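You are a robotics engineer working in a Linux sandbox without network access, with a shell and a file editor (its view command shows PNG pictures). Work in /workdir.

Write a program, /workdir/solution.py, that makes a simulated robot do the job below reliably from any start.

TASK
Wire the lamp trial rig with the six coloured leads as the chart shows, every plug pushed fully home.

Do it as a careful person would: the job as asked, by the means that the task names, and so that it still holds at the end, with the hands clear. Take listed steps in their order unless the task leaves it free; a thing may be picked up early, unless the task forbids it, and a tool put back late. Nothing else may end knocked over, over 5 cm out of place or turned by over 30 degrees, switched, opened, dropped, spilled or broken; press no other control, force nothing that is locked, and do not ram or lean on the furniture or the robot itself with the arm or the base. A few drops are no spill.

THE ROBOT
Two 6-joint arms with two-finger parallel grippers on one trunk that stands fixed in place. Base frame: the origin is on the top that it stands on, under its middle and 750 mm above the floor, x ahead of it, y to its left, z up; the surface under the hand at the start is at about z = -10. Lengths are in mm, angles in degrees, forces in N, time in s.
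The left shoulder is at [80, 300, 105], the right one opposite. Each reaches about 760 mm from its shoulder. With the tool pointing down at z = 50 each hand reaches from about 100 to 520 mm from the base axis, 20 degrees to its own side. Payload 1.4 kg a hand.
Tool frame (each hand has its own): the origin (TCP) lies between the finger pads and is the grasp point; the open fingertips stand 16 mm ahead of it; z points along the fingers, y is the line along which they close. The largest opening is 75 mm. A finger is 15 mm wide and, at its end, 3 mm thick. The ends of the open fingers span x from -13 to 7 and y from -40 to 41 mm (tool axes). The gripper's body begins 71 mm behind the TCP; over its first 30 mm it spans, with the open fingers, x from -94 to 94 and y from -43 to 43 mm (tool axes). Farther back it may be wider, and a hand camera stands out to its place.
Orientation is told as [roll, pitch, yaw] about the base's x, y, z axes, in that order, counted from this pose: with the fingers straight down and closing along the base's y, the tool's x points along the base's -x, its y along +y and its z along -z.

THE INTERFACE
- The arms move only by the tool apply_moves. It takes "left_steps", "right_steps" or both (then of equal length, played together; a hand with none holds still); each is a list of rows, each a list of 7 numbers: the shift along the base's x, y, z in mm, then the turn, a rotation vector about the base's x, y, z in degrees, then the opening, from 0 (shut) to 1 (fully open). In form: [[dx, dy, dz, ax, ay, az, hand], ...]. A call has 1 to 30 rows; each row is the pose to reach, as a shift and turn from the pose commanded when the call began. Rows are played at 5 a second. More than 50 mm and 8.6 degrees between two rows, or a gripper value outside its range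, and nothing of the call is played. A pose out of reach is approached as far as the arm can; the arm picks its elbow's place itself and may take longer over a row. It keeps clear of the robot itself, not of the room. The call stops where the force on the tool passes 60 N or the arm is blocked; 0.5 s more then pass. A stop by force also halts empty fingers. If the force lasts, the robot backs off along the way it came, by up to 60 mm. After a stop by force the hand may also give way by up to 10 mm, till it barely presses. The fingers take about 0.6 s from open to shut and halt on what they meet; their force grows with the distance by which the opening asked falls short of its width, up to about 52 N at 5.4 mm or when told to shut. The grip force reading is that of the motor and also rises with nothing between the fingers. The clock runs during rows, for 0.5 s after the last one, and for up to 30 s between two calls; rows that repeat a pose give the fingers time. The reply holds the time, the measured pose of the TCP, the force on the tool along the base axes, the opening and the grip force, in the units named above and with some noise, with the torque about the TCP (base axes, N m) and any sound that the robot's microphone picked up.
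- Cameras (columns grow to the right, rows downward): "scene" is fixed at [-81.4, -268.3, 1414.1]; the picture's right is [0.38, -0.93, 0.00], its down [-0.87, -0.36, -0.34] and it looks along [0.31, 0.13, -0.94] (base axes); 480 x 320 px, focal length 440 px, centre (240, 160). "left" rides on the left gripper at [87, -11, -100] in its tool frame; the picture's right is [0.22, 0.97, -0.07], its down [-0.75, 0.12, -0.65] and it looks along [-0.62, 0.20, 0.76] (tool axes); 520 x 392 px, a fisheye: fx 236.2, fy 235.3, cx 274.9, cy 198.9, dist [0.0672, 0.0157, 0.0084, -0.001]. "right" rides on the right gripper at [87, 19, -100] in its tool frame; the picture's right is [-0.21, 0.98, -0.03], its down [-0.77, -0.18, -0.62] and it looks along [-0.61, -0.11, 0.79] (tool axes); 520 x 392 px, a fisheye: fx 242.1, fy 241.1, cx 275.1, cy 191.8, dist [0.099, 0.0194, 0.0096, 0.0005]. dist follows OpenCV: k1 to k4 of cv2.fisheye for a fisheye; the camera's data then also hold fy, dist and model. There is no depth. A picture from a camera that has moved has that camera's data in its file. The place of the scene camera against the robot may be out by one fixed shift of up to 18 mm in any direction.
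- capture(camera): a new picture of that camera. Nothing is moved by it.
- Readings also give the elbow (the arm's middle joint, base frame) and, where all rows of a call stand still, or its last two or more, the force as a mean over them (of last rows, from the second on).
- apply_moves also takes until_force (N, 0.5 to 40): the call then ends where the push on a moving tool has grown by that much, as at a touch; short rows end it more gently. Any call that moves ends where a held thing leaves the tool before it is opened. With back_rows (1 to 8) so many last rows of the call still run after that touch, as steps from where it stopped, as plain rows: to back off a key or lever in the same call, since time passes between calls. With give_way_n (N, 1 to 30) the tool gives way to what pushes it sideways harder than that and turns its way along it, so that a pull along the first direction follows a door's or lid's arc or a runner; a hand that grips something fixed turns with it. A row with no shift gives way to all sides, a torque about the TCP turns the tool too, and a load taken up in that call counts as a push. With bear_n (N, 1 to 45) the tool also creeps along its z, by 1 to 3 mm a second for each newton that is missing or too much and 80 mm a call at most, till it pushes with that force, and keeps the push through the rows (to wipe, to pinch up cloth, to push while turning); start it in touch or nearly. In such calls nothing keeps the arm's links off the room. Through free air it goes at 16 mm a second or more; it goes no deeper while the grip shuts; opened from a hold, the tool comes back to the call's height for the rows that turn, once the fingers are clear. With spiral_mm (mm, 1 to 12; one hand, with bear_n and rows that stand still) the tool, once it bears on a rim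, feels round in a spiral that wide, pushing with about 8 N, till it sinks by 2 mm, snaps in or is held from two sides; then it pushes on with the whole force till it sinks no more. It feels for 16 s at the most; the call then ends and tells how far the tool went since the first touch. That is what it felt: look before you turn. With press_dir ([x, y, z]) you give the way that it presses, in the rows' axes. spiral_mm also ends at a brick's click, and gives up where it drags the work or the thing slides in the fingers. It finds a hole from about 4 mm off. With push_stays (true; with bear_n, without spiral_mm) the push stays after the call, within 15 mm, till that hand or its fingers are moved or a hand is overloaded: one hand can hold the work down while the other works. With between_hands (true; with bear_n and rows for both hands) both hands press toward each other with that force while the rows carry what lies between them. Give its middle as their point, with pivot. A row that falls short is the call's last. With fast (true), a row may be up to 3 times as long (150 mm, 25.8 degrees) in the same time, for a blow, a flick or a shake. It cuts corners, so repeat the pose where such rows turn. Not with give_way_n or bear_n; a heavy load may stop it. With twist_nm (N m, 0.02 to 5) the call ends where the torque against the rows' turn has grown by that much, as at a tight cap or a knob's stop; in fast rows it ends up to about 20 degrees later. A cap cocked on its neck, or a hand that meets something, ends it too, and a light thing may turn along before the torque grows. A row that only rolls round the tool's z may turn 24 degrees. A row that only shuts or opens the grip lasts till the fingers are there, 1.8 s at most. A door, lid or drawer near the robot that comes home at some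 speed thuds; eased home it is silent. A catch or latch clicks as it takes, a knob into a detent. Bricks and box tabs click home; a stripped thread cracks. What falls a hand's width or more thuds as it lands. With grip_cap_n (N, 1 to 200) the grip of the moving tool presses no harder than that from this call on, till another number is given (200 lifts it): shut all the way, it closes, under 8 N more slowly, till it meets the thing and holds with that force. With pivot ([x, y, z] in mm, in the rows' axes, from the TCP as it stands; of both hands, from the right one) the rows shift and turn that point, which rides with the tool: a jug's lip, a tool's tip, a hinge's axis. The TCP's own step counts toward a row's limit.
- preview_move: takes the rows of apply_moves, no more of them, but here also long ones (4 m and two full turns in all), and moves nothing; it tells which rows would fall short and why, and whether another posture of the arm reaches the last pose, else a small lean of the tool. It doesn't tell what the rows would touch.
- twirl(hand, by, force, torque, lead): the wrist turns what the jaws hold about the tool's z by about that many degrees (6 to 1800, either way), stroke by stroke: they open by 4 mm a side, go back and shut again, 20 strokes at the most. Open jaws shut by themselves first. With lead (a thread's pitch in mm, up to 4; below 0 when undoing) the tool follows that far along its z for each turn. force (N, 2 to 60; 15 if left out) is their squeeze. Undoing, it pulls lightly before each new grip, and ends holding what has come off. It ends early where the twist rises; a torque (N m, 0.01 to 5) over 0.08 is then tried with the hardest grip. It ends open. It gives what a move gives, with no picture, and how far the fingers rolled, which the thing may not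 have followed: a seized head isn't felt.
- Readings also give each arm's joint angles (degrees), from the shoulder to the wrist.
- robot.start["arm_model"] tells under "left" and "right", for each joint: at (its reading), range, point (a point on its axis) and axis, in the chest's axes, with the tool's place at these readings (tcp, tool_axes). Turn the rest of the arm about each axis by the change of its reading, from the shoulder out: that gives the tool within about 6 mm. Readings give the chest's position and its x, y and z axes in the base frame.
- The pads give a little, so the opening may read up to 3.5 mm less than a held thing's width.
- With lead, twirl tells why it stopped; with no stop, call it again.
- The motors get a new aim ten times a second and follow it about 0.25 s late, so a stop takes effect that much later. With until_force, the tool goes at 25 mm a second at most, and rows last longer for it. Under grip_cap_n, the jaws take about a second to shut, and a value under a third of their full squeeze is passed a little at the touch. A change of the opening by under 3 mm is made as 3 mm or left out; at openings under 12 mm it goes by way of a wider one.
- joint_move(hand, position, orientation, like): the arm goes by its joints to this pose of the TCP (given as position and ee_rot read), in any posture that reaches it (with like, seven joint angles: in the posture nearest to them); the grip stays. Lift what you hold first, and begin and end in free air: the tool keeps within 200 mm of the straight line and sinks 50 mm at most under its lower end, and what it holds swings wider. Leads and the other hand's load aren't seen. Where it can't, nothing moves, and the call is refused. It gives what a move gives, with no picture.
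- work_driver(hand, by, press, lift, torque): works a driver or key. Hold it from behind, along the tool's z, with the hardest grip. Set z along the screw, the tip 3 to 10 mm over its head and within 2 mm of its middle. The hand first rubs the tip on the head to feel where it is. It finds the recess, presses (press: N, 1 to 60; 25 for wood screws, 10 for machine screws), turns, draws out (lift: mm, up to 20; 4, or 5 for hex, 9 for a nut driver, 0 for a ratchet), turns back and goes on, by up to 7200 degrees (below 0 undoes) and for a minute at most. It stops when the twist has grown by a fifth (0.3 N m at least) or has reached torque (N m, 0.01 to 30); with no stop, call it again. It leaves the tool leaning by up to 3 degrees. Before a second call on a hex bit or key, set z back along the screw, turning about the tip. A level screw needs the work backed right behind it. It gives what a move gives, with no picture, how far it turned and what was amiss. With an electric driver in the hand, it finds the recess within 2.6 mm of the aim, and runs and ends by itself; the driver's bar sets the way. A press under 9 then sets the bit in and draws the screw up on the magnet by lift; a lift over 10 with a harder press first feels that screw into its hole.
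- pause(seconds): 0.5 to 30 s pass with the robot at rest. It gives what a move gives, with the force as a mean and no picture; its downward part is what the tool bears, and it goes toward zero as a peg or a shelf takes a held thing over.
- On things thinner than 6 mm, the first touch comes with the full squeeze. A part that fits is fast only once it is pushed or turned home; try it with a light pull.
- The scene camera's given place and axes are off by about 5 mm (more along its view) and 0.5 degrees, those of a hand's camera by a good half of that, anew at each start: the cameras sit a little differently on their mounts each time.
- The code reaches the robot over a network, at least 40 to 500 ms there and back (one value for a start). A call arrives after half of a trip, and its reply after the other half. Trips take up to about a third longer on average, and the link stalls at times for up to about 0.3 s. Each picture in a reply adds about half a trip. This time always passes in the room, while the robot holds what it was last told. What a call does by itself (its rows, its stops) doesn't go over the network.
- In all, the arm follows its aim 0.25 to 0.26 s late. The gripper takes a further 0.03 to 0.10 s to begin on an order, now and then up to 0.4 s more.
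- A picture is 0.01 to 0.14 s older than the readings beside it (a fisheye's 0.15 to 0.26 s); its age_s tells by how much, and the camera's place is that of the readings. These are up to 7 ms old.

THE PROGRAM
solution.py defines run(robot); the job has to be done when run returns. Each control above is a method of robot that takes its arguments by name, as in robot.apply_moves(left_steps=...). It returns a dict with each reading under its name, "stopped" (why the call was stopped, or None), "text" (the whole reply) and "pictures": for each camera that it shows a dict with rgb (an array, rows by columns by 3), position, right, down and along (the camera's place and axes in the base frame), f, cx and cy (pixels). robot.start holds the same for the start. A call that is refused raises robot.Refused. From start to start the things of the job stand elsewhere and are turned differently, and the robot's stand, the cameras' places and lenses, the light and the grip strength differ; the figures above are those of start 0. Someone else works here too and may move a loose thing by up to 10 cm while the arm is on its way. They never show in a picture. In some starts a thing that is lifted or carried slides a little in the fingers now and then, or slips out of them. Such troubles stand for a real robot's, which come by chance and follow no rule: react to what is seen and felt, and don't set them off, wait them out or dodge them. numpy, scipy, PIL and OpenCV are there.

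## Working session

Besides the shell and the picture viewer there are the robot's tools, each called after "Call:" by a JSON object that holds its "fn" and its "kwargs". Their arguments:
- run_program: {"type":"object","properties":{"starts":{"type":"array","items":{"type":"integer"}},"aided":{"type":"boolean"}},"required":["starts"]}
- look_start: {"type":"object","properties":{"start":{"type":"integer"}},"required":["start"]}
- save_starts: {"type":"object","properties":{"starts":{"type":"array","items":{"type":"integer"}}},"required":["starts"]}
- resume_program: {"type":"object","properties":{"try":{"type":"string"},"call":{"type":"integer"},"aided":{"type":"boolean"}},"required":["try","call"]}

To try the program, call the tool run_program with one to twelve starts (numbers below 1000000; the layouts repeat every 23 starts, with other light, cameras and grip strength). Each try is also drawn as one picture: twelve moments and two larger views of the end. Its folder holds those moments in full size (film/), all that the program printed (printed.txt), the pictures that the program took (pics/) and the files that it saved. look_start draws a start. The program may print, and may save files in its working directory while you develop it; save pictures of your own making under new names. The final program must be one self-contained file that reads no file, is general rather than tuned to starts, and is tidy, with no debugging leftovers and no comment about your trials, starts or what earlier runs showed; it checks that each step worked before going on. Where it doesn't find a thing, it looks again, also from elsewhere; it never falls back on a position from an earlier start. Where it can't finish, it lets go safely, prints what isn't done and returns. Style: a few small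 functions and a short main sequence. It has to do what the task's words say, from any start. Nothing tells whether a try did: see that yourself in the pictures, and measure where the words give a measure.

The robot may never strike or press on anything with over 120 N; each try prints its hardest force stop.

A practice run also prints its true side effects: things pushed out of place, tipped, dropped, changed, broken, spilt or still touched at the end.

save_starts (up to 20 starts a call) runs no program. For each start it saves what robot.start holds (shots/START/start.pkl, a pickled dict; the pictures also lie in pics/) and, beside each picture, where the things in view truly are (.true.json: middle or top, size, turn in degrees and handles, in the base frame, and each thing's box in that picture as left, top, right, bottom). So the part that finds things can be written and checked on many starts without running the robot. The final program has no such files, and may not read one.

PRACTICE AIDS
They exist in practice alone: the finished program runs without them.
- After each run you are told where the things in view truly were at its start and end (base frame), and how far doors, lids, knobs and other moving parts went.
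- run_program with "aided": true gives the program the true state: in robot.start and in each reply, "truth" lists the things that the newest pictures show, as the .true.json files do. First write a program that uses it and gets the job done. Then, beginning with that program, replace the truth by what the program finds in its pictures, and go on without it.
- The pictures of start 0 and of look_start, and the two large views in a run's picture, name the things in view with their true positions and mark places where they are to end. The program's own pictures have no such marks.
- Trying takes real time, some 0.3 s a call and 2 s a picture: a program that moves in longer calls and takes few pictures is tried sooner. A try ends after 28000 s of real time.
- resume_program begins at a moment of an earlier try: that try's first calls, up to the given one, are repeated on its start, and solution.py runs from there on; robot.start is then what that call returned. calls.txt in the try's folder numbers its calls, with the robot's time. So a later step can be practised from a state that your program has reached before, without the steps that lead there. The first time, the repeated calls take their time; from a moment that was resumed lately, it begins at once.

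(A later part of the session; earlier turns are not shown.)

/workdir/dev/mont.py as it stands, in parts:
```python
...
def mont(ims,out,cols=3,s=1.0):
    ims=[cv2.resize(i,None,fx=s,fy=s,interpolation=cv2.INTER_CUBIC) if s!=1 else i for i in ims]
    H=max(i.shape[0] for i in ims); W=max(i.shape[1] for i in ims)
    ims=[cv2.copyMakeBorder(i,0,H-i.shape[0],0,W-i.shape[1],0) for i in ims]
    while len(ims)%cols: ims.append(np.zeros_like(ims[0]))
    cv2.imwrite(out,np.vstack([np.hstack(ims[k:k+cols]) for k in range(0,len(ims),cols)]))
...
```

Call:
{"fn": "run_program", "kwargs": {"starts": [7000,7001,7002,7003,7004,7005,7006,7007,7008,7009,7010,7011]}}

```text
start 7000: the program ran to its end; ended at 1333 s after 776 calls; force stops 0; side effects: none; picture: runs/045_start7000/film.png
truly, at the start (base frame, mm): brown rig lead middle [329.0, 5.0, 2.0]; brown lead plug middle [321.0, 141.0, 5.0], turned -147.0 degrees; brown lead plug middle [302.0, -136.0, 5.0], turned -11.0 degrees; black rig lead middle [180.0, 18.0, 2.0]; black lead plug middle [173.0, 165.0, 5.0], turned 24.0 degrees; black lead plug middle [123.0, -119.0, 5.0], turned -12.0 degrees; purple rig lead middle [236.0, 48.0, 2.0]; purple lead plug middle [231.0, 186.0, 5.0], turned 5.0 degrees; purple lead plug middle [237.0, -88.0, 5.0], turned 18.0 degrees; red rig lead middle [227.0, -517.0, 3.0]; red lead plug middle [312.0, -696.0, 5.0], turned -137.0 degrees; yellow rig lead middle [305.0, -400.0, 2.0]; yellow lead plug middle [316.0, -255.0, 5.0], turned -38.0 degrees; yellow lead plug middle [355.0, -544.0, 5.0], turned -156.0 degrees; white rig lead middle [225.0, -477.0, 3.0]; white lead plug middle [208.0, -274.0, 5.0], turned -3.0 degrees
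truly, at the end (base frame, mm): brown rig lead middle [314.0, 131.0, 25.0]; brown lead plug middle [390.0, 180.0, 39.0], turned -78.0 degrees; brown lead plug middle [389.0, 89.0, 40.0], turned 97.0 degrees; black rig lead middle [317.0, -34.0, 30.0]; black lead plug middle [390.0, 51.0, 40.0], turned -44.0 degrees; black lead plug middle [391.0, -112.0, 40.0], turned -93.0 degrees; purple rig lead middle [319.0, -99.0, 29.0]; purple lead plug middle [390.0, -28.0, 40.0], turned -2.0 degrees; purple lead plug middle [391.0, -151.0, 40.0], turned -98.0 degrees; red rig lead middle [313.0, -338.0, 19.0]; yellow rig lead middle [317.0, -318.0, 27.0]; white rig lead middle [319.0, -421.0, 28.0]; white lead plug middle [394.0, -569.0, 40.0], turned -92.0 degrees
All twelve plugs are home.

start 7001: the program ran to its end; ended at 936 s after 673 calls; force stops 0; side effects: none; picture: runs/045_start7001/film.png
truly, at the start (base frame, mm): brown rig lead middle [336.0, 66.0, -7.0]; brown lead plug middle [343.0, 208.0, -3.0], turned -167.0 degrees; brown lead plug middle [354.0, -72.0, -3.0], turned 20.0 degrees; black rig lead middle [134.0, -7.0, -7.0]; black lead plug middle [114.0, 117.0, -3.0], turned -120.0 degrees; black lead plug middle [60.0, -138.0, -3.0], turned -37.0 degrees; purple rig lead middle [219.0, 76.0, -7.0]; purple lead plug middle [278.0, 195.0, -3.0], turned 127.0 degrees; purple lead plug middle [243.0, -58.0, -3.0], turned 19.0 degrees; red rig lead middle [137.0, -316.0, -7.0]; red lead plug middle [120.0, -121.0, -3.0], turned 15.0 degrees; red lead plug middle [54.0, -492.0, -3.0], turned 135.0 degrees; yellow rig lead middle [350.0, -433.0, -7.0]; yellow lead plug middle [344.0, -285.0, -3.0], turned -164.0 degrees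; yellow lead plug middle [339.0, -587.0, -3.0], turned 12.0 degrees; white rig lead middle [269.0, -459.0, -7.0]
truly, at the end (base frame, mm): brown rig lead middle [312.0, 135.0, 19.0]; brown lead plug middle [390.0, 182.0, 32.0], turned -92.0 degrees; brown lead plug middle [387.0, 91.0, 32.0], turned 90.0 degrees; black rig lead middle [310.0, -29.0, 20.0]; black lead plug middle [386.0, 52.0, 32.0], turned 85.0 degrees; black lead plug middle [383.0, -109.0, 31.0], turned -115.0 degrees; purple rig lead middle [311.0, -92.0, 19.0]; purple lead plug middle [385.0, -26.0, 32.0], turned 88.0 degrees; purple lead plug middle [382.0, -148.0, 32.0], turned -92.0 degrees; red rig lead middle [299.0, -333.0, 17.0]; red lead plug middle [382.0, -193.0, 32.0], turned -89.0 degrees; red lead plug middle [376.0, -475.0, 32.0], turned -92.0 degrees; yellow rig lead middle [305.0, -311.0, 13.0]; yellow lead plug middle [380.0, -233.0, 32.0], turned -91.0 degrees; yellow lead plug middle [378.0, -383.0, 32.0], turned -95.0 degrees; white rig lead middle [304.0, -416.0, 15.0]
All twelve plugs are home.

start 7002: the program ran to its end; ended at 725 s after 534 calls; force stops 0; side effects: none; picture: runs/045_start7002/film.png
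truly, at the start (base frame, mm): brown rig lead middle [385.0, 124.0, -6.0]; brown lead plug middle [343.0, 254.0, -3.0], turned -152.0 degrees; brown lead plug middle [371.0, -16.0, -3.0], turned -2.0 degrees; black rig lead middle [123.0, 97.0, -6.0]; black lead plug middle [192.0, 221.0, -3.0], turned -46.0 degrees; black lead plug middle [169.0, -23.0, -3.0], turned -130.0 degrees; purple rig lead middle [316.0, 87.0, -6.0]; purple lead plug middle [318.0, 228.0, -3.0], turned -171.0 degrees; purple lead plug middle [261.0, -44.0, -3.0], turned -36.0 degrees; red rig lead middle [194.0, -341.0, -6.0]; red lead plug middle [208.0, -168.0, -3.0], turned -135.0 degrees; red lead plug middle [76.0, -502.0, -3.0], turned -40.0 degrees; yellow rig lead middle [364.0, -316.0, -6.0]; yellow lead plug middle [316.0, -175.0, -3.0], turned -149.0 degrees; yellow lead plug middle [320.0, -446.0, -3.0], turned -58.0 degrees; white rig lead middle [235.0, -374.0, -6.0]
truly, at the end (base frame, mm): brown rig lead middle [361.0, 137.0, 27.0]; brown lead plug middle [443.0, 190.0, 32.0], turned -90.0 degrees; brown lead plug middle [434.0, 101.0, 32.0], turned 139.0 degrees; black rig lead middle [348.0, -15.0, 22.0]; black lead plug middle [430.0, 62.0, 32.0], turned -86.0 degrees; black lead plug middle [416.0, -98.0, 32.0], turned -99.0 degrees; purple rig lead middle [344.0, -74.0, 20.0]; purple lead plug middle [423.0, -16.0, 32.0], turned 79.0 degrees; purple lead plug middle [412.0, -137.0, 32.0], turned -99.0 degrees; red rig lead middle [317.0, -316.0, 16.0]; red lead plug middle [408.0, -182.0, 32.0], turned -92.0 degrees; red lead plug middle [383.0, -463.0, 32.0], turned 107.0 degrees; yellow rig lead middle [323.0, -293.0, 14.0]; yellow lead plug middle [405.0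, -221.0, 32.0], turned -79.0 degrees; yellow lead plug middle [390.0, -371.0, 32.0], turned -99.0 degrees; white rig lead middle [314.0, -399.0, 16.0]
All twelve plugs are home.

start 7003: the program ran to its end; ended at 769 s after 578 calls; force stops 0; side effects: none; picture: runs/045_start7003/film.png
truly, at the start (base frame, mm): brown rig lead middle [284.0, 48.0, 2.0]; brown lead plug middle [360.0, 171.0, 6.0], turned -39.0 degrees; brown lead plug middle [288.0, -75.0, 6.0], turned 55.0 degrees; black rig lead middle [138.0, 47.0, 2.0]; black lead plug middle [203.0, 171.0, 6.0], turned -67.0 degrees; black lead plug middle [145.0, -106.0, 6.0], turned -173.0 degrees; purple rig lead middle [243.0, 134.0, 2.0]; purple lead plug middle [262.0, 278.0, 6.0], turned 162.0 degrees; purple lead plug middle [237.0, -12.0, 6.0], turned -12.0 degrees; red rig lead middle [210.0, -377.0, 2.0]; red lead plug middle [190.0, -214.0, 6.0], turned 42.0 degrees; red lead plug middle [203.0, -562.0, 6.0], turned -157.0 degrees; yellow rig lead middle [353.0, -441.0, 2.0]; yellow lead plug middle [334.0, -294.0, 6.0], turned -157.0 degrees; yellow lead plug middle [333.0, -594.0, 6.0], turned 4.0 degrees; white rig lead middle [265.0, -363.0, 2.0]
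truly, at the end (base frame, mm): brown rig lead middle [297.0, 154.0, 32.0]; brown lead plug middle [373.0, 199.0, 43.0], turned -87.0 degrees; brown lead plug middle [378.0, 109.0, 43.0], turned 87.0 degrees; black rig lead middle [309.0, -19.0, 33.0]; black lead plug middle [380.0, 68.0, 42.0], turned -84.0 degrees; black lead plug middle [389.0, -87.0, 43.0], turned -82.0 degrees; purple rig lead middle [315.0, -81.0, 30.0]; purple lead plug middle [385.0, -9.0, 43.0], turned 92.0 degrees; purple lead plug middle [392.0, -128.0, 42.0], turned -88.0 degrees; red rig lead middle [323.0, -325.0, 31.0]; red lead plug middle [395.0, -176.0, 43.0], turned -88.0 degrees; red lead plug middle [411.0, -457.0, 43.0], turned -83.0 degrees; yellow rig lead middle [325.0, -302.0, 27.0]; yellow lead plug middle [397.0, -217.0, 42.0], turned -86.0 degrees; yellow lead plug middle [405.0, -365.0, 43.0], turned -84.0 degrees; white rig lead middle [331.0, -408.0, 29.0]
All twelve plugs are home.

start 7004: the program ran to its end; ended at 734 s after 529 calls; force stops 0; side effects: none; picture: runs/045_start7004/film.png
truly, at the start (base frame, mm): brown rig lead middle [283.0, 255.0, -1.0]; brown lead plug middle [291.0, 397.0, 2.0], turned -14.0 degrees; brown lead plug middle [348.0, 139.0, 2.0], turned -120.0 degrees; black rig lead middle [159.0, 61.0, -1.0]; black lead plug middle [158.0, 207.0, 2.0], turned 4.0 degrees; black lead plug middle [90.0, -67.0, 2.0], turned -47.0 degrees; purple rig lead middle [191.0, 208.0, -1.0]; purple lead plug middle [167.0, 345.0, 2.0], turned 160.0 degrees; purple lead plug middle [238.0, 70.0, 2.0], turned -157.0 degrees; red rig lead middle [237.0, -172.0, -1.0]; red lead plug middle [340.0, -13.0, 2.0], turned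 -55.0 degrees; red lead plug middle [248.0, -364.0, 2.0], turned -163.0 degrees; yellow rig lead middle [300.0, -197.0, -1.0]; yellow lead plug middle [346.0, -61.0, 2.0], turned -48.0 degrees; yellow lead plug middle [357.0, -321.0, 2.0], turned -125.0 degrees; white rig lead middle [239.0, -237.0, -2.0]
truly, at the end (base frame, mm): brown rig lead middle [314.0, 297.0, 30.0]; brown lead plug middle [389.0, 353.0, 39.0], turned -82.0 degrees; brown lead plug middle [397.0, 264.0, 39.0], turned -85.0 degrees; black rig lead middle [333.0, 133.0, 31.0]; black lead plug middle [401.0, 222.0, 39.0], turned -76.0 degrees; black lead plug middle [415.0, 69.0, 39.0], turned -171.0 degrees; purple rig lead middle [339.0, 72.0, 29.0]; purple lead plug middle [408.0, 146.0, 39.0], turned -83.0 degrees; purple lead plug middle [419.0, 27.0, 39.0], turned -101.0 degrees; red rig lead middle [356.0, -168.0, 20.0]; red lead plug middle [423.0, -21.0, 39.0], turned -81.0 degrees; red lead plug middle [449.0, -302.0, 39.0], turned -86.0 degrees; yellow rig lead middle [358.0, -150.0, 26.0]; yellow lead plug middle [427.0, -62.0, 39.0], turned -82.0 degrees; yellow lead plug middle [441.0, -210.0, 39.0], turned -86.0 degrees; white rig lead middle [365.0, -256.0, 26.0]
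All twelve plugs are home.

start 7005: the program ran to its end; ended at 1199 s after 836 calls; force stops 0; side effects: none; picture: runs/045_start7005/film.png
truly, at the start (base frame, mm): brown rig lead middle [301.0, 10.0, -5.0]; brown lead plug middle [288.0, 151.0, -2.0], turned -157.0 degrees; brown lead plug middle [268.0, -131.0, -2.0], turned -20.0 degrees; black rig lead middle [67.0, -36.0, -6.0]; black lead plug middle [87.0, 116.0, -2.0], turned 154.0 degrees; black lead plug middle [95.0, -185.0, -2.0], turned 18.0 degrees; purple rig lead middle [199.0, 78.0, -6.0]; purple lead plug middle [217.0, 219.0, -2.0], turned -22.0 degrees; purple lead plug middle [173.0, -60.0, -2.0], turned -31.0 degrees; red rig lead middle [184.0, -328.0, -6.0]; red lead plug middle [212.0, -124.0, -2.0], turned -8.0 degrees; red lead plug middle [153.0, -531.0, -2.0], turned 171.0 degrees; yellow rig lead middle [242.0, -438.0, -4.0]; yellow lead plug middle [311.0, -320.0, -2.0], turned 127.0 degrees; yellow lead plug middle [266.0, -569.0, -2.0], turned 2.0 degrees; white rig lead middle [223.0, -417.0, -6.0]
truly, at the end (base frame, mm): brown rig lead middle [328.0, 123.0, 23.0]; brown lead plug middle [410.0, 166.0, 34.0], turned -94.0 degrees; brown lead plug middle [402.0, 76.0, 33.0], turned 90.0 degrees; black rig lead middle [318.0, -42.0, 22.0]; black lead plug middle [399.0, 37.0, 33.0], turned 65.0 degrees; black lead plug middle [388.0, -122.0, 34.0], turned -92.0 degrees; purple rig lead middle [315.0, -97.0, 20.0]; purple lead plug middle [394.0, -41.0, 33.0], turned -86.0 degrees; purple lead plug middle [385.0, -162.0, 34.0], turned -96.0 degrees; red rig lead middle [292.0, -344.0, 18.0]; red lead plug middle [382.0, -208.0, 34.0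], turned -94.0 degrees; red lead plug middle [362.0, -489.0, 33.0], turned -99.0 degrees; yellow rig lead middle [300.0, -324.0, 16.0]; yellow lead plug middle [379.0, -248.0, 34.0], turned 85.0 degrees; yellow lead plug middle [369.0, -397.0, 34.0], turned -99.0 degrees; white rig lead middle [292.0, -427.0, 19.0]
white lead: the plug in AMBER IN is not home
All twelve plugs are home.

start 7006: the program ran to its end; ended at 1045 s after 825 calls; force stops 0; side effects: none; picture: runs/045_start7006/film.png
truly, at the start (base frame, mm): brown rig lead middle [355.0, 180.0, -7.0]; brown lead plug middle [277.0, 254.0, -3.0], turned -87.0 degrees; brown lead plug middle [342.0, 49.0, -3.0], turned -31.0 degrees; black rig lead middle [250.0, 67.0, -7.0]; black lead plug middle [162.0, 196.0, -3.0], turned 39.0 degrees; black lead plug middle [338.0, -62.0, -3.0], turned -159.0 degrees; purple rig lead middle [276.0, 131.0, -7.0]; purple lead plug middle [229.0, 270.0, -3.0], turned -169.0 degrees; purple lead plug middle [330.0, -4.0, -3.0], turned 26.0 degrees; red rig lead middle [186.0, -328.0, -6.0]; red lead plug middle [256.0, -146.0, -3.0], turned 179.0 degrees; red lead plug middle [200.0, -522.0, -3.0], turned 169.0 degrees; yellow rig lead middle [373.0, -306.0, -7.0]; yellow lead plug middle [315.0, -177.0, -3.0], turned -138.0 degrees; yellow lead plug middle [327.0, -441.0, -3.0], turned -42.0 degrees; white rig lead middle [218.0, -210.0, -7.0]
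truly, at the end (base frame, mm): brown rig lead middle [328.0, 187.0, 14.0]; brown lead plug middle [402.0, 240.0, 33.0], turned 83.0 degrees; brown lead plug middle [402.0, 151.0, 32.0], turned -99.0 degrees; black rig lead middle [369.0, 7.0, 26.0]; black lead plug middle [406.0, -48.0, 33.0], turned 91.0 degrees; black lead plug middle [403.0, 110.0, 33.0], turned 91.0 degrees; purple rig lead middle [330.0, -34.0, 24.0]; purple lead plug middle [404.0, 32.0, 33.0], turned 7.0 degrees; purple lead plug middle [406.0, -88.0, 33.0], turned -90.0 degrees; red rig lead middle [332.0, -279.0, 12.0]; red lead plug middle [407.0, -135.0, 33.0], turned 87.0 degrees; red lead plug middle [411.0, -417.0, 33.0], turned -90.0 degrees; yellow rig lead middle [332.0, -255.0, 18.0]; yellow lead plug middle [407.0, -175.0, 33.0], turned -80.0 degrees; yellow lead plug middle [409.0, -325.0, 33.0], turned -91.0 degrees; white rig lead middle [334.0, -363.0, 20.0]
All twelve plugs are home.

start 7007: the program ran to its end; ended at 1418 s after 900 calls; force stops 0; side effects: none; picture: runs/045_start7007/film.png
truly, at the start (base frame, mm): brown rig lead middle [318.0, 128.0, -3.0]; brown lead plug middle [327.0, 272.0, 1.0], turned -173.0 degrees; brown lead plug middle [308.0, -17.0, 1.0], turned -3.0 degrees; black rig lead middle [130.0, 110.0, -3.0]; black lead plug middle [128.0, 266.0, 1.0], turned 9.0 degrees; black lead plug middle [136.0, -45.0, 1.0], turned -162.0 degrees; purple rig lead middle [260.0, 183.0, -3.0]; purple lead plug middle [276.0, 327.0, 1.0], turned 161.0 degrees; purple lead plug middle [277.0, 38.0, 1.0], turned 8.0 degrees; red rig lead middle [242.0, -412.0, -3.0]; red lead plug middle [203.0, -215.0, 1.0], turned 4.0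 degrees; red lead plug middle [322.0, -595.0, 1.0], turned -160.0 degrees; yellow rig lead middle [392.0, -302.0, -3.0]; yellow lead plug middle [367.0, -148.0, 1.0], turned -166.0 degrees; yellow lead plug middle [384.0, -452.0, 1.0], turned -29.0 degrees; white rig lead middle [289.0, -281.0, -3.0]
truly, at the end (base frame, mm): brown rig lead middle [325.0, 229.0, 23.0]; brown lead plug middle [401.0, 282.0, 37.0], turned -87.0 degrees; brown lead plug middle [404.0, 192.0, 37.0], turned 108.0 degrees; black rig lead middle [334.0, 69.0, 33.0]; black lead plug middle [406.0, 151.0, 37.0], turned -88.0 degrees; black lead plug middle [414.0, -4.0, 37.0], turned -89.0 degrees; purple rig lead middle [337.0, 6.0, 26.0]; purple lead plug middle [410.0, 74.0, 37.0], turned -53.0 degrees; purple lead plug middle [415.0, -45.0, 37.0], turned -90.0 degrees; red rig lead middle [345.0, -235.0, 17.0]; red lead plug middle [418.0, -93.0, 37.0], turned -86.0 degrees; red lead plug middle [431.0, -374.0, 38.0], turned -86.0 degrees; yellow rig lead middle [348.0, -219.0, 20.0]; yellow lead plug middle [420.0, -134.0, 37.0], turned 90.0 degrees; yellow lead plug middle [426.0, -283.0, 37.0], turned -98.0 degrees; white rig lead middle [358.0, -315.0, 22.0]
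brown lead: the plug in SURGE IN is not home
red lead: the red plug is not where it was seen
red lead: the plug doesn't follow the hand
All twelve plugs are home.

start 7008: the program ran to its end; ended at 848 s after 549 calls; force stops 0; side effects: none; picture: runs/045_start7008/film.png
truly, at the start (base frame, mm): brown rig lead middle [325.0, 192.0, 1.0]; brown lead plug middle [268.0, 323.0, 5.0], turned -159.0 degrees; brown lead plug middle [349.0, 50.0, 5.0], turned 4.0 degrees; black rig lead middle [249.0, 111.0, 3.0]; black lead plug middle [163.0, 241.0, 5.0], turned 35.0 degrees; black lead plug middle [330.0, -22.0, 5.0], turned -149.0 degrees; purple rig lead middle [218.0, 141.0, 3.0]; purple lead plug middle [218.0, 279.0, 5.0], turned 13.0 degrees; purple lead plug middle [172.0, 7.0, 5.0], turned 163.0 degrees; red rig lead middle [175.0, -235.0, 1.0]; red lead plug middle [49.0, -79.0, 5.0], turned 51.0 degrees; red lead plug middle [262.0, -420.0, 5.0], turned -159.0 degrees; yellow rig lead middle [285.0, -247.0, 3.0]; yellow lead plug middle [329.0, -107.0, 5.0], turned -33.0 degrees; yellow lead plug middle [337.0, -371.0, 5.0], turned -122.0 degrees; white rig lead middle [296.0, -311.0, 1.0]
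truly, at the end (base frame, mm): brown rig lead middle [303.0, 265.0, 30.0]; brown lead plug middle [377.0, 320.0, 40.0], turned -87.0 degrees; brown lead plug middle [383.0, 230.0, 40.0], turned 100.0 degrees; black rig lead middle [317.0, 100.0, 29.0]; black lead plug middle [386.0, 190.0, 40.0], turned -84.0 degrees; black lead plug middle [398.0, 31.0, 40.0], turned -94.0 degrees; purple rig lead middle [323.0, 40.0, 31.0]; purple lead plug middle [392.0, 113.0, 40.0], turned -85.0 degrees; purple lead plug middle [401.0, -9.0, 40.0], turned -85.0 degrees; red rig lead middle [336.0, -202.0, 23.0]; red lead plug middle [404.0, -54.0, 40.0], turned -82.0 degrees; red lead plug middle [425.0, -335.0, 41.0], turned -81.0 degrees; yellow rig lead middle [337.0, -178.0, 27.0]; yellow lead plug middle [407.0, -93.0, 40.0], turned -85.0 degrees; yellow lead plug middle [419.0, -243.0, 40.0], turned -87.0 degrees; white rig lead middle [346.0, -285.0, 26.0]
All twelve plugs are home.

start 7009: the program ran to its end; ended at 1027 s after 704 calls; force stops 0; side effects: none; picture: runs/045_start7009/film.png
truly, at the start (base frame, mm): brown rig lead middle [372.0, 208.0, -6.0]; brown lead plug middle [408.0, 349.0, -3.0], turned 174.0 degrees; brown lead plug middle [346.0, 66.0, -3.0], turned -6.0 degrees; black rig lead middle [205.0, 189.0, -6.0]; black lead plug middle [206.0, 320.0, -3.0], turned -149.0 degrees; black lead plug middle [100.0, 86.0, -3.0], turned -60.0 degrees; purple rig lead middle [193.0, 208.0, -4.0]; purple lead plug middle [288.0, 298.0, -2.0], turned 133.0 degrees; purple lead plug middle [200.0, 87.0, -2.0], turned 25.0 degrees; red rig lead middle [213.0, -323.0, -7.0]; red lead plug middle [215.0, -134.0, -3.0],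 turned 30.0 degrees; red lead plug middle [282.0, -471.0, -3.0], turned -105.0 degrees; yellow rig lead middle [388.0, -207.0, -6.0]; yellow lead plug middle [383.0, -58.0, -3.0], turned -3.0 degrees; yellow lead plug middle [377.0, -360.0, -3.0], turned 169.0 degrees; white rig lead middle [206.0, -216.0, -7.0]
truly, at the end (base frame, mm): brown rig lead middle [371.0, 302.0, 20.0]; brown lead plug middle [452.0, 343.0, 33.0], turned 83.0 degrees; brown lead plug middle [445.0, 254.0, 33.0], turned -98.0 degrees; black rig lead middle [359.0, 135.0, 23.0]; black lead plug middle [441.0, 214.0, 33.0], turned -89.0 degrees; black lead plug middle [429.0, 56.0, 33.0], turned 101.0 degrees; purple rig lead middle [357.0, 73.0, 21.0]; purple lead plug middle [436.0, 136.0, 33.0], turned -85.0 degrees; purple lead plug middle [426.0, 16.0, 33.0], turned -95.0 degrees; red rig lead middle [334.0, -165.0, 13.0]; red lead plug middle [423.0, -31.0, 33.0], turned -80.0 degrees; red lead plug middle [401.0, -312.0, 33.0], turned -97.0 degrees; yellow rig lead middle [339.0, -145.0, 19.0]; yellow lead plug middle [420.0, -71.0, 33.0], turned -87.0 degrees; yellow lead plug middle [408.0, -220.0, 33.0], turned -96.0 degrees; white rig lead middle [335.0, -245.0, 23.0]
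white lead: the right arm stopped: out of reach
white lead: the right arm stopped: stopped in row 1 (right hand): the arm was blocked (arm near the robot's body); the commanded pose is now the measured one
All twelve plugs are home.

start 7010: the program ran to its end; ended at 2146 s after 1735 calls; force stops 0; side effects: none; picture: runs/045_start7010/film.png
truly, at the start (base frame, mm): brown rig lead middle [300.0, 245.0, -5.0]; brown lead plug middle [306.0, 387.0, -2.0], turned 165.0 degrees; brown lead plug middle [321.0, 105.0, -2.0], turned 18.0 degrees; black rig lead middle [261.0, 318.0, -5.0]; black lead plug middle [166.0, 437.0, -2.0], turned 50.0 degrees; black lead plug middle [342.0, 186.0, -1.0], turned -132.0 degrees; purple rig lead middle [159.0, 220.0, -6.0]; purple lead plug middle [269.0, 157.0, -2.0], turned 89.0 degrees; red rig lead middle [207.0, -225.0, -5.0]; red lead plug middle [216.0, -27.0, -2.0], turned 11.0 degrees; red lead plug middle [245.0, -404.0, -2.0], turned -129.0 degrees; yellow rig lead middle [397.0, -192.0, -6.0]; yellow lead plug middle [369.0, -39.0, -2.0], turned 38.0 degrees; yellow lead plug middle [421.0, -346.0, -2.0], turned 31.0 degrees; white rig lead middle [196.0, -168.0, -6.0]; white lead plug middle [129.0, 21.0, -2.0], turned 20.0 degrees
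truly, at the end (base frame, mm): brown rig lead middle [289.0, 348.0, 22.0]; brown lead plug middle [359.0, 410.0, 34.0], turned 91.0 degrees; brown lead plug middle [368.0, 320.0, 34.0], turned 103.0 degrees; black rig lead middle [316.0, 273.0, 11.0]; black lead plug middle [372.0, 280.0, 34.0], turned -84.0 degrees; black lead plug middle [362.0, 173.0, -2.0], turned 7.0 degrees; purple rig lead middle [314.0, 128.0, 25.0]; purple lead plug middle [381.0, 203.0, 34.0], turned -82.0 degrees; purple lead plug middle [394.0, 83.0, 34.0], turned 127.0 degrees; red rig lead middle [335.0, -113.0, 19.0]; red lead plug middle [431.0, -244.0, 34.0], turned -86.0 degrees; yellow rig lead middle [337.0, -90.0, 17.0]; white rig lead middle [350.0, -202.0, 23.0]
black lead: no black plug can be found and reached
black lead: the lead was not gripped
black lead: no black plug can be found and reached
black lead: no black plug can be found and reached
black lead: no black plug can be found and reached
black lead: no black plug can be found and reached
black lead: no black plug can be found and reached
black lead: no black plug can be found and reached
black lead: no black plug can be found and reached
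black lead: the lead was not gripped
black lead: no black plug can be found and reached
black lead: no black plug can be found and reached
black lead: the lead was not gripped
black lead: no black plug can be found and reached
black lead: no black plug can be found and reached
black lead: no black plug can be found and reached
black lead: no black plug can be found and reached
black lead: no black plug can be found and reached
black lead: no black plug can be found and reached
black lead: no black plug can be found and reached
black lead: no black plug can be found and reached
black lead: no black plug can be found and reached
black lead: no black plug can be found and reached
black lead: the lead was not gripped
black lead: no black plug can be found and reached
black lead: no black plug can be found and reached
black lead: no black plug can be found and reached
black lead: the lead was not gripped
black lead: no black plug can be found and reached
black lead: the lead was not gripped
Not done: no plug is home in DRIVER IN.

start 7011: the program ran to its end; ended at 1539 s after 988 calls; force stops 0; side effects: none; picture: runs/045_start7011/film.png
truly, at the start (base frame, mm): brown rig lead middle [301.0, 15.0, 2.0]; brown lead plug middle [297.0, 159.0, 5.0], turned 171.0 degrees; brown lead plug middle [344.0, -121.0, 5.0], turned 31.0 degrees; black rig lead middle [116.0, 3.0, 2.0]; black lead plug middle [90.0, 157.0, 5.0], turned 18.0 degrees; purple rig lead middle [213.0, 32.0, 2.0]; red rig lead middle [249.0, -494.0, 3.0]; red lead plug middle [275.0, -294.0, 6.0], turned 0.0 degrees; red lead plug middle [301.0, -670.0, 6.0], turned -117.0 degrees; yellow rig lead middle [289.0, -430.0, 2.0]; yellow lead plug middle [313.0, -280.0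, 5.0], turned -21.0 degrees; yellow lead plug middle [336.0, -565.0, 5.0], turned -133.0 degrees; white rig lead middle [238.0, -397.0, 2.0]; white lead plug middle [302.0, -586.0, 5.0], turned 81.0 degrees
truly, at the end (base frame, mm): brown rig lead middle [309.0, 128.0, 29.0]; brown lead plug middle [383.0, 183.0, 40.0], turned -72.0 degrees; brown lead plug middle [390.0, 93.0, 40.0], turned 100.0 degrees; black rig lead middle [324.0, -35.0, 29.0]; black lead plug middle [392.0, 54.0, 40.0], turned -44.0 degrees; black lead plug middle [405.0, -106.0, 40.0], turned -92.0 degrees; purple rig lead middle [331.0, -98.0, 27.0]; purple lead plug middle [399.0, -24.0, 40.0], turned 89.0 degrees; purple lead plug middle [408.0, -145.0, 41.0], turned -85.0 degrees; red rig lead middle [350.0, -327.0, 21.0]; red lead plug middle [434.0, -471.0, 40.0], turned -84.0 degrees; red lead plug middle [411.0, -190.0, 40.0], turned -86.0 degrees; yellow rig lead middle [346.0, -317.0, 26.0]; yellow lead plug middle [414.0, -230.0, 40.0], turned 37.0 degrees; yellow lead plug middle [427.0, -380.0, 40.0], turned 111.0 degrees; white rig lead middle [358.0, -419.0, 22.0]
All twelve plugs are home.
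```

```bash
cd /workdir; cp -rn src dev/src_045; R=runs/045_start7010; ls $R/pics/*.png | wc -l; sed -n 100,104p $R/calls.txt | cut -c1-200; cat > dev/t_pics.py <<'E'
import sys,glob,os,cv2
sys.path.insert(0,'dev'); from mont import mont
F=sorted(glob.glob(f'runs/{sys.argv[1]}/pics/*.png'),key=lambda f:int(os.path.basename(f).split('_')[0])); ims=[]; s=float(sys.argv[3])
for i in eval(sys.argv[2]):
    im=cv2.resize(cv2.imread(F[i])[::-1,::-1][70:],None,fx=s,fy=s,interpolation=cv2.INTER_AREA); cv2.putText(im,str(i),(3,14),0,.5,(0,255,255),2); ims.append(im)
mont(ims,'v/a.png',int(1900/520/s))
E
python3 dev/t_pics.py 045_start7010 'range(30,72)' .58
```

```text
281
100 186.2 s preview_move
101 186.5 s preview_move
102 186.8 s preview_move
103 187.1 s preview_move
104 187.4 s preview_move
```

View /workdir/v/a.png

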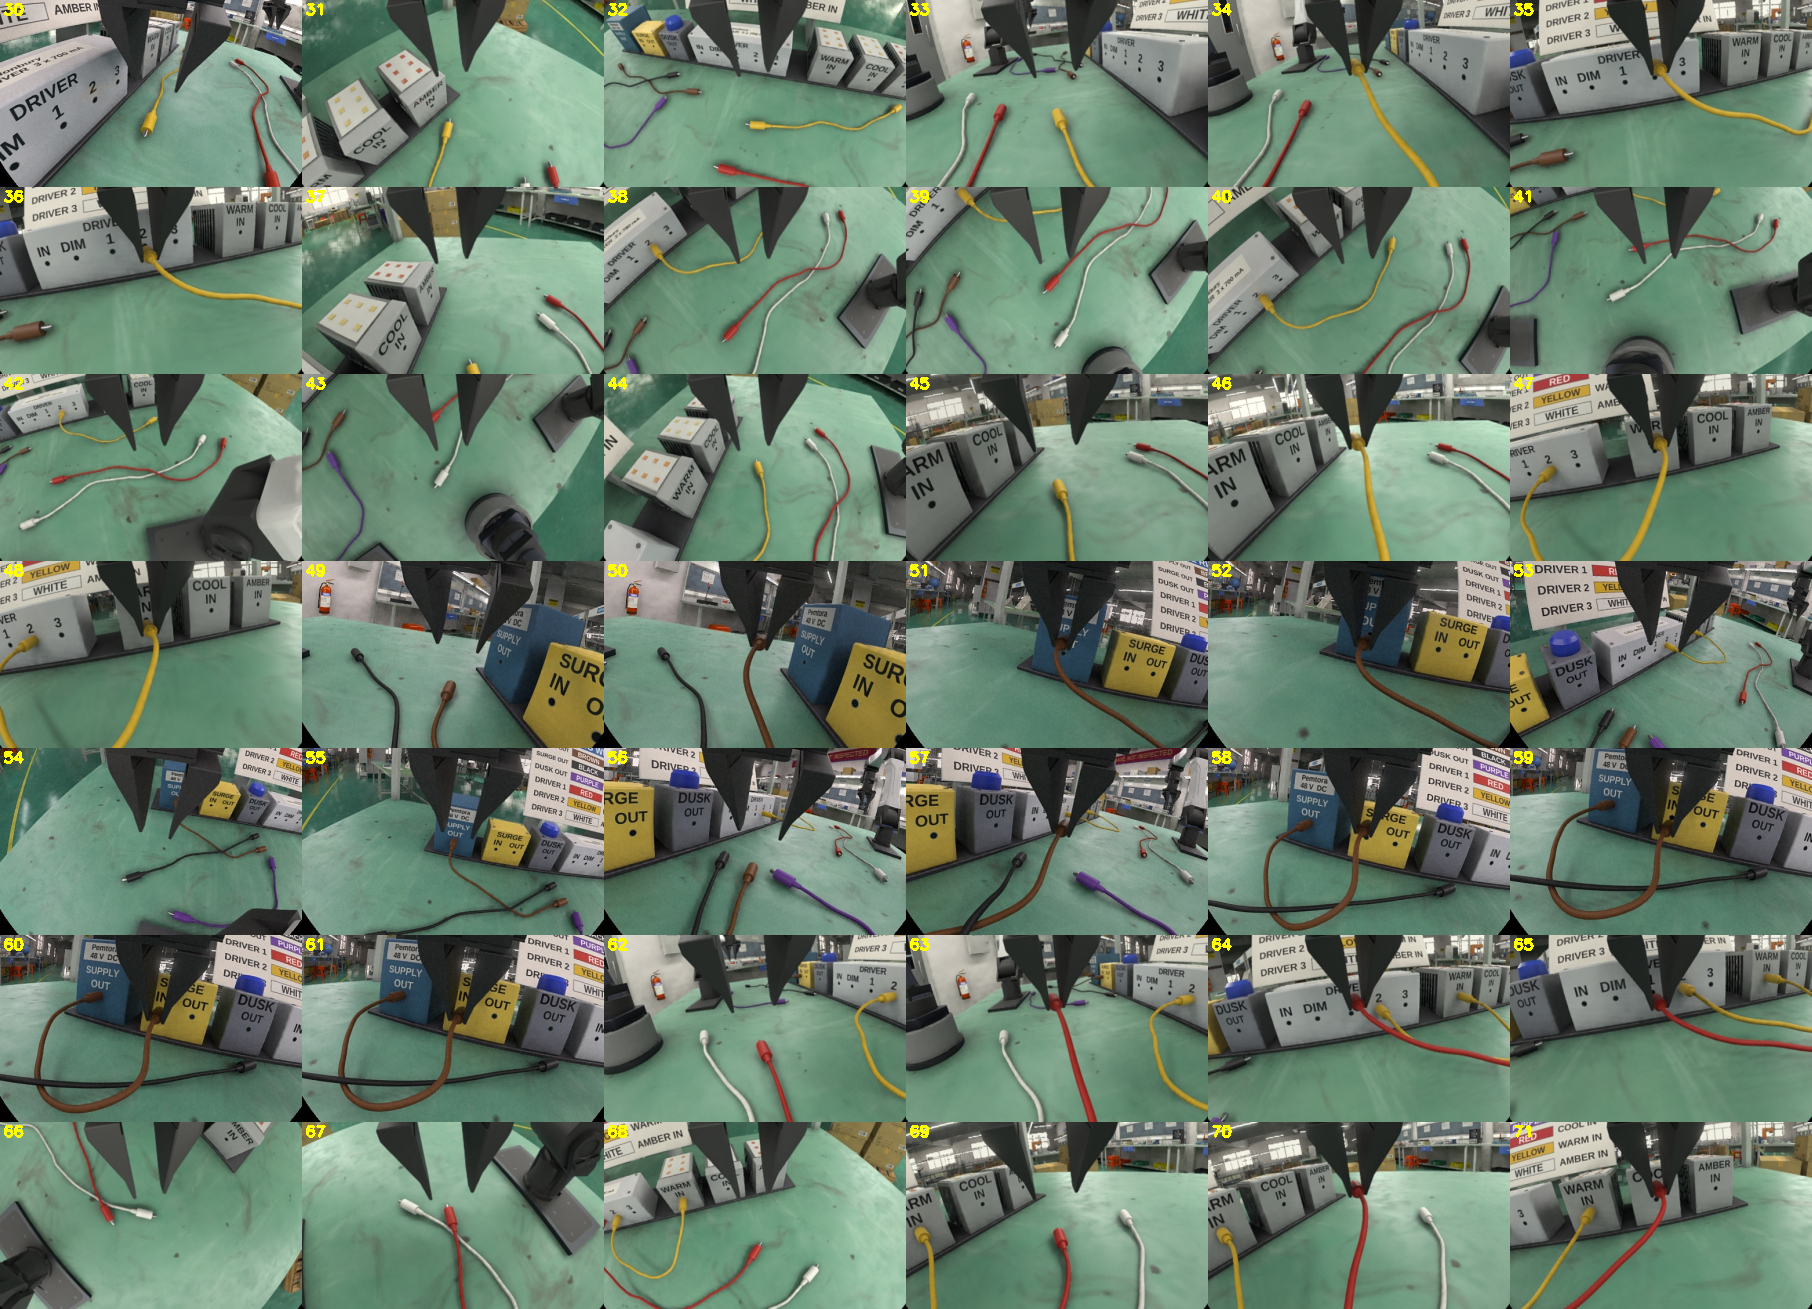

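```bash
cd /workdir && ls && wc -l solution.py && python3 dev/t_pics.py 045_start7010 'range(72,130)' .58; ls tries 2>/dev/null | tail -3
```

```text
dev
pics
runs
shots
solution.py
src
start0
v
1569 solution.py
```

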